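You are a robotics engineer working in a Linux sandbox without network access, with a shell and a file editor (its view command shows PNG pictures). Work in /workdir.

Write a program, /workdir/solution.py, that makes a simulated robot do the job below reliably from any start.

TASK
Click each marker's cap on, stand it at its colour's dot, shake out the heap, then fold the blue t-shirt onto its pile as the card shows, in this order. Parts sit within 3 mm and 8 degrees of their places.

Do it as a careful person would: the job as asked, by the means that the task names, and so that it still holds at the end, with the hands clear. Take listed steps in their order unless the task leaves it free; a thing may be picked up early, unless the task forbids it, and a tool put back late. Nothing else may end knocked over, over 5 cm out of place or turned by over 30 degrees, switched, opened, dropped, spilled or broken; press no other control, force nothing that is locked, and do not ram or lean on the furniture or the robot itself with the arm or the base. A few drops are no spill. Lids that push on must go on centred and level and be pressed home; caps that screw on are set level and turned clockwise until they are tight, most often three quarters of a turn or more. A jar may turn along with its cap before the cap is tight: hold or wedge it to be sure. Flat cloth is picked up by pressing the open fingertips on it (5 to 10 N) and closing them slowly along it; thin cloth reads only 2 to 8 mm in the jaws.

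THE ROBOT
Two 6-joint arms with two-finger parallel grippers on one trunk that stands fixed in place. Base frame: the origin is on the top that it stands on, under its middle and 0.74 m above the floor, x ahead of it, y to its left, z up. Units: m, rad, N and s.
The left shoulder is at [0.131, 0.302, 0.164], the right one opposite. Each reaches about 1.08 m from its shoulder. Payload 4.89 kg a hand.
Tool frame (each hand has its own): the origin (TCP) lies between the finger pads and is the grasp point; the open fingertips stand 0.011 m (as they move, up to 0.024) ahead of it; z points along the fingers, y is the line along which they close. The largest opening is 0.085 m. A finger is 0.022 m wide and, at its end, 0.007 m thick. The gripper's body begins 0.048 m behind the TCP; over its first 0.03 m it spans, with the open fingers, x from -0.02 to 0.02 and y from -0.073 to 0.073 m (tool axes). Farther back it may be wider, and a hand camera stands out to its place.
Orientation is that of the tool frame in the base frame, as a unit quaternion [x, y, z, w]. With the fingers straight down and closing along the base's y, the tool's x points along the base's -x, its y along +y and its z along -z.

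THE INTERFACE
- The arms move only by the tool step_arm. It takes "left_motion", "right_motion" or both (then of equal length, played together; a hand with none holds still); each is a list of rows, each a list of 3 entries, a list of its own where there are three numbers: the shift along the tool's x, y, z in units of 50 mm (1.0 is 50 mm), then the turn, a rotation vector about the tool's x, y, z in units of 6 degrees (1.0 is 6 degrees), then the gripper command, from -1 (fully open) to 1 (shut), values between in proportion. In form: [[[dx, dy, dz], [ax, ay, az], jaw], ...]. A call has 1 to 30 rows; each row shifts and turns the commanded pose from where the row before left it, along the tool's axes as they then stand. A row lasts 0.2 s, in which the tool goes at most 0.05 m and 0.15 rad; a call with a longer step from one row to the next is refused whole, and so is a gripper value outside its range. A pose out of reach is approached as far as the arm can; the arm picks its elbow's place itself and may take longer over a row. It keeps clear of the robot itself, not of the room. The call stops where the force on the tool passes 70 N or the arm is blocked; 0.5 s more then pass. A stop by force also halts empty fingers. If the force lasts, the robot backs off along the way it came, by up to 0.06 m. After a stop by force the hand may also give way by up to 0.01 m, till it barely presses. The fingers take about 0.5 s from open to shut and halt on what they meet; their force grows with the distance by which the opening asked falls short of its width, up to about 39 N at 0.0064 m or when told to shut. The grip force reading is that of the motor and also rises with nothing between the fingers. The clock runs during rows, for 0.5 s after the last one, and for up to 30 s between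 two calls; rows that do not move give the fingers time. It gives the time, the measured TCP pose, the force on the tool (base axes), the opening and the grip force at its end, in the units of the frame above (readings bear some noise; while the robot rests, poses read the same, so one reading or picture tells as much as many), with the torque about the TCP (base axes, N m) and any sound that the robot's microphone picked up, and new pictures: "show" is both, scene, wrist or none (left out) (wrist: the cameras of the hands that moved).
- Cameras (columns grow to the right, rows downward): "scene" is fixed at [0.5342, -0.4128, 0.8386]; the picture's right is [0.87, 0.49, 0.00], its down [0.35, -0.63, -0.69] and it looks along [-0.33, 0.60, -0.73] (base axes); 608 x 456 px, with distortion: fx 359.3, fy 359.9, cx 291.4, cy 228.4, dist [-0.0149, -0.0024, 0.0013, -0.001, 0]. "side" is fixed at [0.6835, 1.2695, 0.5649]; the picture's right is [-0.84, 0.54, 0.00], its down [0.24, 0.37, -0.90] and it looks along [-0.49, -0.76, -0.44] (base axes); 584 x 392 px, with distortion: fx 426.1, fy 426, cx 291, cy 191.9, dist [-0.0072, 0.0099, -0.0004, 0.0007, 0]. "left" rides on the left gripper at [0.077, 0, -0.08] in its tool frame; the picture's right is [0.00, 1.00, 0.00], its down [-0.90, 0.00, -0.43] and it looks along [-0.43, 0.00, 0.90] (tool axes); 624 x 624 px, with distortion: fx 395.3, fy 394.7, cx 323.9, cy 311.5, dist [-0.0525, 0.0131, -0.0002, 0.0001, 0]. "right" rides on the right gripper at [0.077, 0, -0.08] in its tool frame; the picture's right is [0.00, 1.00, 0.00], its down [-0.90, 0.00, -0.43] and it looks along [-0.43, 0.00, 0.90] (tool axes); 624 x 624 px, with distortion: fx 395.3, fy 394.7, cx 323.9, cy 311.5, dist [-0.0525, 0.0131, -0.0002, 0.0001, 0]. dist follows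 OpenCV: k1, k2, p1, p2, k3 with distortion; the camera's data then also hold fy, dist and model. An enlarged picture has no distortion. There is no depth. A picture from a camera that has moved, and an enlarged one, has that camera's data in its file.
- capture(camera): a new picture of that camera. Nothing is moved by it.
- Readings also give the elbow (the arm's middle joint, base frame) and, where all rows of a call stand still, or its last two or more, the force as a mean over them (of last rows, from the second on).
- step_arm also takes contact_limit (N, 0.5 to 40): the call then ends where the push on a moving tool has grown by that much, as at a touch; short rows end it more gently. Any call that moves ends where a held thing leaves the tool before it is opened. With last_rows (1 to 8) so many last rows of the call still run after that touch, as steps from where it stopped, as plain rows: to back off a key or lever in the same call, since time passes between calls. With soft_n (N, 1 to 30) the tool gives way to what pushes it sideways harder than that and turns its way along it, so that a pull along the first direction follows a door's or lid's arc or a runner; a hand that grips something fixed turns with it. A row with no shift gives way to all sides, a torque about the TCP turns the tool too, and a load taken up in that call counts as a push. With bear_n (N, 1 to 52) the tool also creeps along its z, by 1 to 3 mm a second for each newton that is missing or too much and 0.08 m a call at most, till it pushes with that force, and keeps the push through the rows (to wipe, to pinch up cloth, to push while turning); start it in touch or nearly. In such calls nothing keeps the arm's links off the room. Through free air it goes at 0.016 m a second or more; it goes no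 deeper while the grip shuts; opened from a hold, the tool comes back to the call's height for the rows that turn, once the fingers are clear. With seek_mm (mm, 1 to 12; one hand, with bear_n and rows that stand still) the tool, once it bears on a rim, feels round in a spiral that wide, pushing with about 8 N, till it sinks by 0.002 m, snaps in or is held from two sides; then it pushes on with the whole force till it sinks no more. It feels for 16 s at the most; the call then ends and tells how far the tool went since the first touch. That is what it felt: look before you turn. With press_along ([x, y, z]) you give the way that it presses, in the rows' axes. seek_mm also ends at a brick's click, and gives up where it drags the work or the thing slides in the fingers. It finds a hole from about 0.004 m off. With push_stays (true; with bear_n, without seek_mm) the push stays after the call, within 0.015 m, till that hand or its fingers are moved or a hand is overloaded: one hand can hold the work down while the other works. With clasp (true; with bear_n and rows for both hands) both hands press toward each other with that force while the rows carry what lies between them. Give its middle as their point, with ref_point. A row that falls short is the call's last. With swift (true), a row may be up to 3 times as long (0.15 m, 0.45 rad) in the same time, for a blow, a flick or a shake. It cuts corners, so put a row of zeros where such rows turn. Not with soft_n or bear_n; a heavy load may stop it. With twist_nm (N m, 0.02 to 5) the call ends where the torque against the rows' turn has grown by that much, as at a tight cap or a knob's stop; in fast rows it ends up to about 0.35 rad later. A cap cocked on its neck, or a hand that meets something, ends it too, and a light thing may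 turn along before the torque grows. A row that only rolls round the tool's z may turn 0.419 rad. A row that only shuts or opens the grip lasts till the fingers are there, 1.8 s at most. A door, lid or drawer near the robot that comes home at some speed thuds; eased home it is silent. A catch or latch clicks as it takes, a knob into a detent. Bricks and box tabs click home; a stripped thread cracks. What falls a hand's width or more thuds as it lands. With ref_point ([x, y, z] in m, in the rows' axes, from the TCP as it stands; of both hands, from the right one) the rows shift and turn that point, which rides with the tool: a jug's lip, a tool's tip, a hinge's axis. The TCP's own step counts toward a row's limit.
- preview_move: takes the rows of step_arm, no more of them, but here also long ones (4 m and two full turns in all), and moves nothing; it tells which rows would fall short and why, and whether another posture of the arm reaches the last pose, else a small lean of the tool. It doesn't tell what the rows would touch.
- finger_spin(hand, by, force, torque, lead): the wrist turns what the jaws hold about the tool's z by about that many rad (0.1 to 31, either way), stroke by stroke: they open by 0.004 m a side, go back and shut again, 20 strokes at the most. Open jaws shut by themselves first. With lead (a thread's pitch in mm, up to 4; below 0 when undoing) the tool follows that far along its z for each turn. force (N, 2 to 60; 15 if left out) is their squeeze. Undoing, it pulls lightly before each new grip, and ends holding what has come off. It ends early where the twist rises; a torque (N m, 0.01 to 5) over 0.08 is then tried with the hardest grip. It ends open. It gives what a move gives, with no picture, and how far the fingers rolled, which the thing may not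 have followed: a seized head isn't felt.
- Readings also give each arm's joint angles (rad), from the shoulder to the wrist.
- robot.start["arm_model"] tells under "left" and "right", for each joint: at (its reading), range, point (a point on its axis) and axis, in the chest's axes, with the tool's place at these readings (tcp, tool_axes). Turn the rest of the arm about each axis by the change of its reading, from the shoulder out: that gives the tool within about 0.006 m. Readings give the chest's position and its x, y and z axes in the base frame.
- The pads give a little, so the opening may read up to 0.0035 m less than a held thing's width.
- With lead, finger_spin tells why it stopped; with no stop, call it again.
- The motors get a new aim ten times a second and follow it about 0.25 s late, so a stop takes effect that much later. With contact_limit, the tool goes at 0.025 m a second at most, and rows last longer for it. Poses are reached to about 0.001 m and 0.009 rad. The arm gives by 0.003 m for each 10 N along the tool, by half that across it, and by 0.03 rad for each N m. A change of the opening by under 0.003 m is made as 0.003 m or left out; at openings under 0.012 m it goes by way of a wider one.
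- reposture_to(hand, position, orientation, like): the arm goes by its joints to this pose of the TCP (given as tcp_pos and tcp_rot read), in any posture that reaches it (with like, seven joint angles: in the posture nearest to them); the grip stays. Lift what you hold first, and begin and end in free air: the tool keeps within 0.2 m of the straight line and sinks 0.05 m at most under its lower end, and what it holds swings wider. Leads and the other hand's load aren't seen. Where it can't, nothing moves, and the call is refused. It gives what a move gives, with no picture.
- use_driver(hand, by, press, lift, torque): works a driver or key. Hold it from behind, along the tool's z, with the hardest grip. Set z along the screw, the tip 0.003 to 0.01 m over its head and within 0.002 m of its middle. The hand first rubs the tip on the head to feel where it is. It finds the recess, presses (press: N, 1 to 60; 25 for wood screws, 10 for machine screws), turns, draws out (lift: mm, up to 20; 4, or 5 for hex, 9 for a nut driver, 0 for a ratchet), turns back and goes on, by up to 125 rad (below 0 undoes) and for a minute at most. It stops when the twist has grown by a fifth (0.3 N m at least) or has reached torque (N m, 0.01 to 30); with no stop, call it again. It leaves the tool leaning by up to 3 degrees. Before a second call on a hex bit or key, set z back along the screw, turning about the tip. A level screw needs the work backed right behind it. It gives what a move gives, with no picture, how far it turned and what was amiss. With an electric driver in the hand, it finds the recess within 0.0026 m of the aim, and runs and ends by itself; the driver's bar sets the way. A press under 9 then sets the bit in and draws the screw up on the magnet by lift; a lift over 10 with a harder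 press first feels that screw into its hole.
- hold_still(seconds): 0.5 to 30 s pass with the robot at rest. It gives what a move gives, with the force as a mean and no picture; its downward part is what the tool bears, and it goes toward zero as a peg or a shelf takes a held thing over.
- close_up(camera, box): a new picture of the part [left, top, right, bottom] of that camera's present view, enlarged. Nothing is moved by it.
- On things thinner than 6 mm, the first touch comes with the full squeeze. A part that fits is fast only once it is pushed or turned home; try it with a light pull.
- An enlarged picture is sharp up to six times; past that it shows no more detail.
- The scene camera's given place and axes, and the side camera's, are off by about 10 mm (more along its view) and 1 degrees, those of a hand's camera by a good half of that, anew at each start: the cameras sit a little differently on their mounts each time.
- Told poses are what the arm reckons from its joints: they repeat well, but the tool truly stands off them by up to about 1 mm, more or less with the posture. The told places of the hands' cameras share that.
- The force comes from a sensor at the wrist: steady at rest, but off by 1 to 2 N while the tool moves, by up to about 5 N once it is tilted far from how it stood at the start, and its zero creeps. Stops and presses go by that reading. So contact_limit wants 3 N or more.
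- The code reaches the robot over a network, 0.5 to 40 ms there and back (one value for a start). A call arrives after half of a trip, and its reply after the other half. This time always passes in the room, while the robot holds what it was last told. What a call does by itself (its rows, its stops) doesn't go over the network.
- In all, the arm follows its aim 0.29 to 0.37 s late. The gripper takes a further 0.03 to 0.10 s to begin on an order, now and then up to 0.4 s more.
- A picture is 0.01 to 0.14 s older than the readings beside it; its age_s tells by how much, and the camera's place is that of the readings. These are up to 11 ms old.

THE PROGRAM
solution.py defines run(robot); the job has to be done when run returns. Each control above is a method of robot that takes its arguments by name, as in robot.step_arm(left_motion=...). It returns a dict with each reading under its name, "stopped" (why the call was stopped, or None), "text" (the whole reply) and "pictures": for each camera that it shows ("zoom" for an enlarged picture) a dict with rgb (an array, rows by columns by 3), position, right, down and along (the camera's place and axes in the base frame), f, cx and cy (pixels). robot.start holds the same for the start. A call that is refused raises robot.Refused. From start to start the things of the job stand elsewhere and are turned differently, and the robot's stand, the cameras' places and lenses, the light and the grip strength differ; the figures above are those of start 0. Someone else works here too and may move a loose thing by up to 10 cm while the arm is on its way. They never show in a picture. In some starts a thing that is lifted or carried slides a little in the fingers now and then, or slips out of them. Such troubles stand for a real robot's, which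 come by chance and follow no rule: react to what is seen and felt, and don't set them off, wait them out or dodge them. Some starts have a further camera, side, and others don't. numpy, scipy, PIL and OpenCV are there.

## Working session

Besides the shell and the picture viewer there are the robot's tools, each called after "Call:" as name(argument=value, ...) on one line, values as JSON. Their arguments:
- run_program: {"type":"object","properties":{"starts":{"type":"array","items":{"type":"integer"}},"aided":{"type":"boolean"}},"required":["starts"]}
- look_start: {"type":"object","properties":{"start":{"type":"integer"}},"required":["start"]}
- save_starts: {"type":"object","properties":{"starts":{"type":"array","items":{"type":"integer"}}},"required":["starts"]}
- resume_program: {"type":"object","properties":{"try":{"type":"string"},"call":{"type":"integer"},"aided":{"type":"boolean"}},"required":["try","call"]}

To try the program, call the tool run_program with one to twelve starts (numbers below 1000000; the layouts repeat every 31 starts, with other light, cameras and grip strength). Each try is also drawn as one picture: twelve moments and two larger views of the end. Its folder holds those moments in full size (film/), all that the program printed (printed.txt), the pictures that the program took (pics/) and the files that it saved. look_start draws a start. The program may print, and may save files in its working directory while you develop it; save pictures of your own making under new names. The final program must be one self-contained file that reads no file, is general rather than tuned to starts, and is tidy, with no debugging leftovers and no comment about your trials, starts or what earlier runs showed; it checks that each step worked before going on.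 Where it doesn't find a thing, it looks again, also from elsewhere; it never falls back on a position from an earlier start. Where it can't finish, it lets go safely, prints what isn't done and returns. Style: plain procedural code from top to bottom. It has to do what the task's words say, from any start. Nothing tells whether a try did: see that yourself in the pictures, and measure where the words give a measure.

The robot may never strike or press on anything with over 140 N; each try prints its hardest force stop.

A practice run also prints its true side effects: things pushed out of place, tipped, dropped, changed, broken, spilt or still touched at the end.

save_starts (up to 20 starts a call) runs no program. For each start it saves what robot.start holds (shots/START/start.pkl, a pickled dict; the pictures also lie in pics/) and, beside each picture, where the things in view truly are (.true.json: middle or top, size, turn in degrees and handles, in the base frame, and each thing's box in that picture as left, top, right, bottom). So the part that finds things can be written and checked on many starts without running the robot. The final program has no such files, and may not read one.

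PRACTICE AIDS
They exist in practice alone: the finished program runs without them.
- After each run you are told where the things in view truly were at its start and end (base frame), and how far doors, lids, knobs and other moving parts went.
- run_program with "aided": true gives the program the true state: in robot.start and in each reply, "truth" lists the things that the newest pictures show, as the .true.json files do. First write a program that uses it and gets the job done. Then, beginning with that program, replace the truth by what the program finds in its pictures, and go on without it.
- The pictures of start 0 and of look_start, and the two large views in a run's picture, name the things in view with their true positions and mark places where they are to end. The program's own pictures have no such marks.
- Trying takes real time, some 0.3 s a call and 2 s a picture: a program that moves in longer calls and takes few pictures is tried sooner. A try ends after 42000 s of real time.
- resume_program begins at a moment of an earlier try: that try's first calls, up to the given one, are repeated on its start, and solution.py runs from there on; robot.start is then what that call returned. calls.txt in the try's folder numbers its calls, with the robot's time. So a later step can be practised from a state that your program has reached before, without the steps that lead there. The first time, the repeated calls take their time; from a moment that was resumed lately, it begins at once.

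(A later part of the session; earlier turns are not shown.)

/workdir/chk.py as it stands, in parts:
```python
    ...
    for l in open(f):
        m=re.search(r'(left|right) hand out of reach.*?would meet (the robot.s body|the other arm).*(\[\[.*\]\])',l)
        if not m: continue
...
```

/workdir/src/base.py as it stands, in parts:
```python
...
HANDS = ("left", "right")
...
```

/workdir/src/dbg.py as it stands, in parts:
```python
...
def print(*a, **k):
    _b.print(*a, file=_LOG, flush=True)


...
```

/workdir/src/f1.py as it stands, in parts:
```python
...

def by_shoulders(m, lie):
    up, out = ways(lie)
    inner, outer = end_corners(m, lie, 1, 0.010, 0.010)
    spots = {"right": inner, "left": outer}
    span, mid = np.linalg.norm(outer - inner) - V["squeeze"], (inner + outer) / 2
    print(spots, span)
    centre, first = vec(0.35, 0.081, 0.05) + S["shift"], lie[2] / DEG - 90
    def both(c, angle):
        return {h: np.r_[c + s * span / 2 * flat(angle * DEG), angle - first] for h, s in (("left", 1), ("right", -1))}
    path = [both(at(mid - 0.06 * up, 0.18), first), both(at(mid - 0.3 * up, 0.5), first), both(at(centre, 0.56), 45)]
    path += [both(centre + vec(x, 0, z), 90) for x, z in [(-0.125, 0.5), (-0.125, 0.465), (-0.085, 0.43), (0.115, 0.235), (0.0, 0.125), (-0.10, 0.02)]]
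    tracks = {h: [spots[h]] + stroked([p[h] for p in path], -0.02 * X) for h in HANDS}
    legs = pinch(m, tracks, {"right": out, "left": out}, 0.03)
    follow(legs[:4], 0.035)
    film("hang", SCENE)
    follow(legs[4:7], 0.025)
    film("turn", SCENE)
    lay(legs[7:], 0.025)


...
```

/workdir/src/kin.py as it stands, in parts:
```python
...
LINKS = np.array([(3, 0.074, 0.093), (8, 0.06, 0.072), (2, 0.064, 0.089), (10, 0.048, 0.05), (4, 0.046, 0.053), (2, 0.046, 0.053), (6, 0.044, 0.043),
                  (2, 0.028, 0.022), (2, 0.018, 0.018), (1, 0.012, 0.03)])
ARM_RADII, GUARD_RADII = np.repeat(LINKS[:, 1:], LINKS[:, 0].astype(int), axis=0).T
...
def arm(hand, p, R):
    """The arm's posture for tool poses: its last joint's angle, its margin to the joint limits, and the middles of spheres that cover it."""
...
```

```bash
cd /workdir && cat > meet.py <<'E'
from tsee import *
import re
names=sum([[f'{n}{k}' for k in range(int(c))] for n,c in zip(['shoulder','upper','elbow','fore','w1','w2','hand','cam','body','tip'],LINKS[:,0])],[])
for f in sorted(glob.glob('runs/*/log.txt')):
    for l in open(f):
        if 'would meet' in l and '[[' in l:
            P=eval(l[l.index('[['):]); c={}
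            for h,p in zip(HANDS,P): c[h]=arm(h,np.array(p[:3]),Rot.from_quat(p[3:]).as_matrix())[2]
            D=np.linalg.norm(c['left'][:,None]-c['right'],axis=-1)-GUARD_RADII[:,None]-GUARD_RADII
            o=np.argsort(D.ravel())[:4]
            print(f[5:-8],re.search(r'(\w+) hand out',l).group(1),re.search(r'meet ([^;]*)',l).group(1),[(names[k//len(names)],names[k%len(names)],round(D.ravel()[k],3)) for k in o])
E
python meet.py | sed 's/np.float64//g' | cut -c1-230
```

```text
014_start32 right the robot's body [('shoulder0', 'tip0', (0.362)), ('shoulder1', 'tip0', (0.381)), ('shoulder0', 'hand5', (0.382)), ('shoulder0', 'body1', (0.396))]
014_start32 right the robot's body [('shoulder0', 'tip0', (0.362)), ('shoulder1', 'tip0', (0.381)), ('shoulder0', 'hand5', (0.382)), ('shoulder0', 'body1', (0.396))]
014_start49 right the robot's body [('shoulder0', 'tip0', (0.363)), ('shoulder1', 'tip0', (0.382)), ('shoulder0', 'hand5', (0.383)), ('shoulder0', 'body1', (0.396))]
014_start49 right the robot's body [('shoulder0', 'tip0', (0.363)), ('shoulder1', 'tip0', (0.382)), ('shoulder0', 'hand5', (0.382)), ('shoulder0', 'body1', (0.396))]
014_start56 right the robot's body [('fore0', 'elbow1', (0.433)), ('fore1', 'elbow1', (0.455)), ('elbow0', 'elbow1', (0.458)), ('fore2', 'elbow1', (0.48))]
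014_start56 right the robot's body [('fore0', 'elbow1', (0.433)), ('fore1', 'elbow1', (0.455)), ('elbow0', 'elbow1', (0.458)), ('fore2', 'elbow1', (0.48))]
014_start56 right the robot's body [('fore0', 'elbow1', (0.433)), ('fore1', 'elbow1', (0.455)), ('elbow0', 'elbow1', (0.458)), ('fore2', 'elbow1', (0.48))]
014_start56 right the robot's body [('fore0', 'elbow1', (0.438)), ('fore1', 'elbow1', (0.46)), ('elbow0', 'elbow1', (0.463)), ('fore2', 'elbow1', (0.485))]
014_start56 right the robot's body [('fore0', 'elbow1', (0.387)), ('fore1', 'elbow1', (0.408)), ('elbow0', 'elbow1', (0.411)), ('fore2', 'elbow1', (0.432))]
015_start31 left the robot's body [('upper5', 'hand0', (0.044)), ('upper4', 'hand0', (0.053)), ('upper5', 'w21', (0.057)), ('upper4', 'w21', (0.061))]
015_start31 left the robot's body [('upper5', 'hand0', (0.026)), ('upper6', 'hand0', (0.037)), ('elbow1', 'hand0', (0.038)), ('upper5', 'w21', (0.039))]
015_start31 left the robot's body [('elbow0', 'cam1', (0.234)), ('fore0', 'cam1', (0.246)), ('upper7', 'cam1', (0.256)), ('elbow0', 'cam0', (0.27))]
015_start31 left the robot's body [('elbow0', 'cam1', (0.235)), ('fore0', 'cam1', (0.246)), ('upper7', 'cam1', (0.257)), ('elbow0', 'cam0', (0.271))]
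015_start31 right the other arm [('elbow0', 'cam1', (-0.018)), ('upper7', 'cam1', (0.002)), ('elbow0', 'cam0', (0.021)), ('elbow1', 'cam1', (0.023))]
015_start32 left the robot's body [('elbow0', 'hand0', (0.066)), ('upper6', 'hand0', (0.082)), ('upper5', 'hand0', (0.086)), ('elbow0', 'w21', (0.087))]
015_start33 left the other arm [('elbow1', 'cam1', (-0.005)), ('elbow1', 'hand4', (0.002)), ('elbow1', 'hand3', (0.004)), ('elbow1', 'cam0', (0.004))]
015_start33 left the other arm [('elbow1', 'cam1', (-0.004)), ('elbow1', 'hand4', (0.001)), ('elbow1', 'hand3', (0.003)), ('elbow1', 'cam0', (0.004))]
015_start33 left the robot's body [('fore0', 'cam1', (0.271)), ('elbow0', 'cam1', (0.279)), ('fore1', 'cam1', (0.297)), ('upper7', 'cam1', (0.308))]
015_start33 left the other arm [('elbow1', 'cam1', (-0.003)), ('elbow1', 'cam0', (0.022)), ('elbow1', 'hand4', (0.031)), ('elbow1', 'hand3', (0.035))]
015_start33 left the other arm [('elbow1', 'cam1', (-0.004)), ('elbow1', 'hand4', (0.001)), ('elbow1', 'hand3', (0.003)), ('elbow1', 'cam0', (0.004))]
015_start33 left the other arm [('elbow1', 'cam1', (-0.005)), ('elbow1', 'hand4', (0.005)), ('elbow1', 'cam0', (0.006)), ('elbow1', 'hand3', (0.008))]
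015_start33 left the other arm [('elbow1', 'cam1', (-0.001)), ('elbow1', 'hand4', (0.002)), ('elbow1', 'hand3', (0.004)), ('elbow1', 'cam0', (0.006))]
015_start33 left the other arm [('elbow0', 'elbow1', (-0.007)), ('upper7', 'elbow1', (-0.001)), ('upper7', 'upper7', (0.025)), ('elbow0', 'upper7', (0.028))]
015_start33 left the other arm [('elbow0', 'elbow1', (-0.007)), ('upper7', 'elbow1', (-0.001)), ('upper7', 'upper7', (0.025)), ('elbow0', 'upper7', (0.028))]
015_start34 left the other arm [('elbow1', 'cam1', (-0.006)), ('elbow1', 'hand4', (-0.0)), ('elbow1', 'cam0', (0.002)), ('elbow1', 'hand3', (0.002))]
015_start34 left the other arm [('elbow1', 'cam1', (-0.006)), ('elbow1', 'hand4', (-0.0)), ('elbow1', 'hand3', (0.002)), ('elbow1', 'cam0', (0.002))]
015_start34 left the robot's body [('upper5', 'hand0', (0.043)), ('upper4', 'hand0', (0.049)), ('upper4', 'hand1', (0.054)), ('upper2', 'cam1', (0.055))]
015_start34 left the robot's body [('upper5', 'hand0', (0.037)), ('upper4', 'hand0', (0.046)), ('upper4', 'hand1', (0.049)), ('upper2', 'cam1', (0.051))]
015_start34 left the robot's body [('elbow0', 'cam1', (0.21)), ('upper7', 'cam1', (0.229)), ('fore0', 'cam1', (0.235)), ('elbow1', 'cam1', (0.245))]
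015_start34 left the robot's body [('elbow0', 'cam1', (0.21)), ('upper7', 'cam1', (0.229)), ('fore0', 'cam1', (0.235)), ('elbow1', 'cam1', (0.245))]
015_start34 right the other arm [('elbow0', 'cam1', (0.004)), ('elbow1', 'cam1', (0.009)), ('upper7', 'cam1', (0.012)), ('upper6', 'cam1', (0.034))]
015_start34 left the robot's body [('elbow1', 'hand0', (0.077)), ('elbow0', 'w21', (0.083)), ('upper5', 'w21', (0.083)), ('elbow0', 'hand0', (0.084))]
015_start34 left the robot's body [('elbow1', 'hand0', (0.041)), ('upper5', 'w21', (0.048)), ('upper5', 'hand0', (0.052)), ('upper6', 'hand0', (0.053))]
015_start34 left the robot's body [('elbow1', 'hand0', (0.038)), ('upper5', 'w21', (0.042)), ('upper5', 'hand0', (0.043)), ('upper6', 'hand0', (0.049))]
015_start45 left the other arm [('elbow1', 'w13', (0.011)), ('elbow1', 'w20', (0.021)), ('upper2', 'body0', (0.035)), ('elbow1', 'w12', (0.042))]
026_start2 left the other arm [('w13', 'tip0', (0.033)), ('w13', 'body1', (0.044)), ('w20', 'tip0', (0.051)), ('w20', 'body1', (0.053))]
048_start0 left the other arm [('shoulder2', 'tip0', (0.029)), ('shoulder2', 'hand5', (0.03)), ('upper2', 'hand5', (0.03)), ('upper2', 'hand4', (0.03))]
049_start0 left the other arm [('upper2', 'hand5', (0.023)), ('upper2', 'hand4', (0.026)), ('shoulder2', 'tip0', (0.027)), ('upper3', 'hand3', (0.03))]
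```

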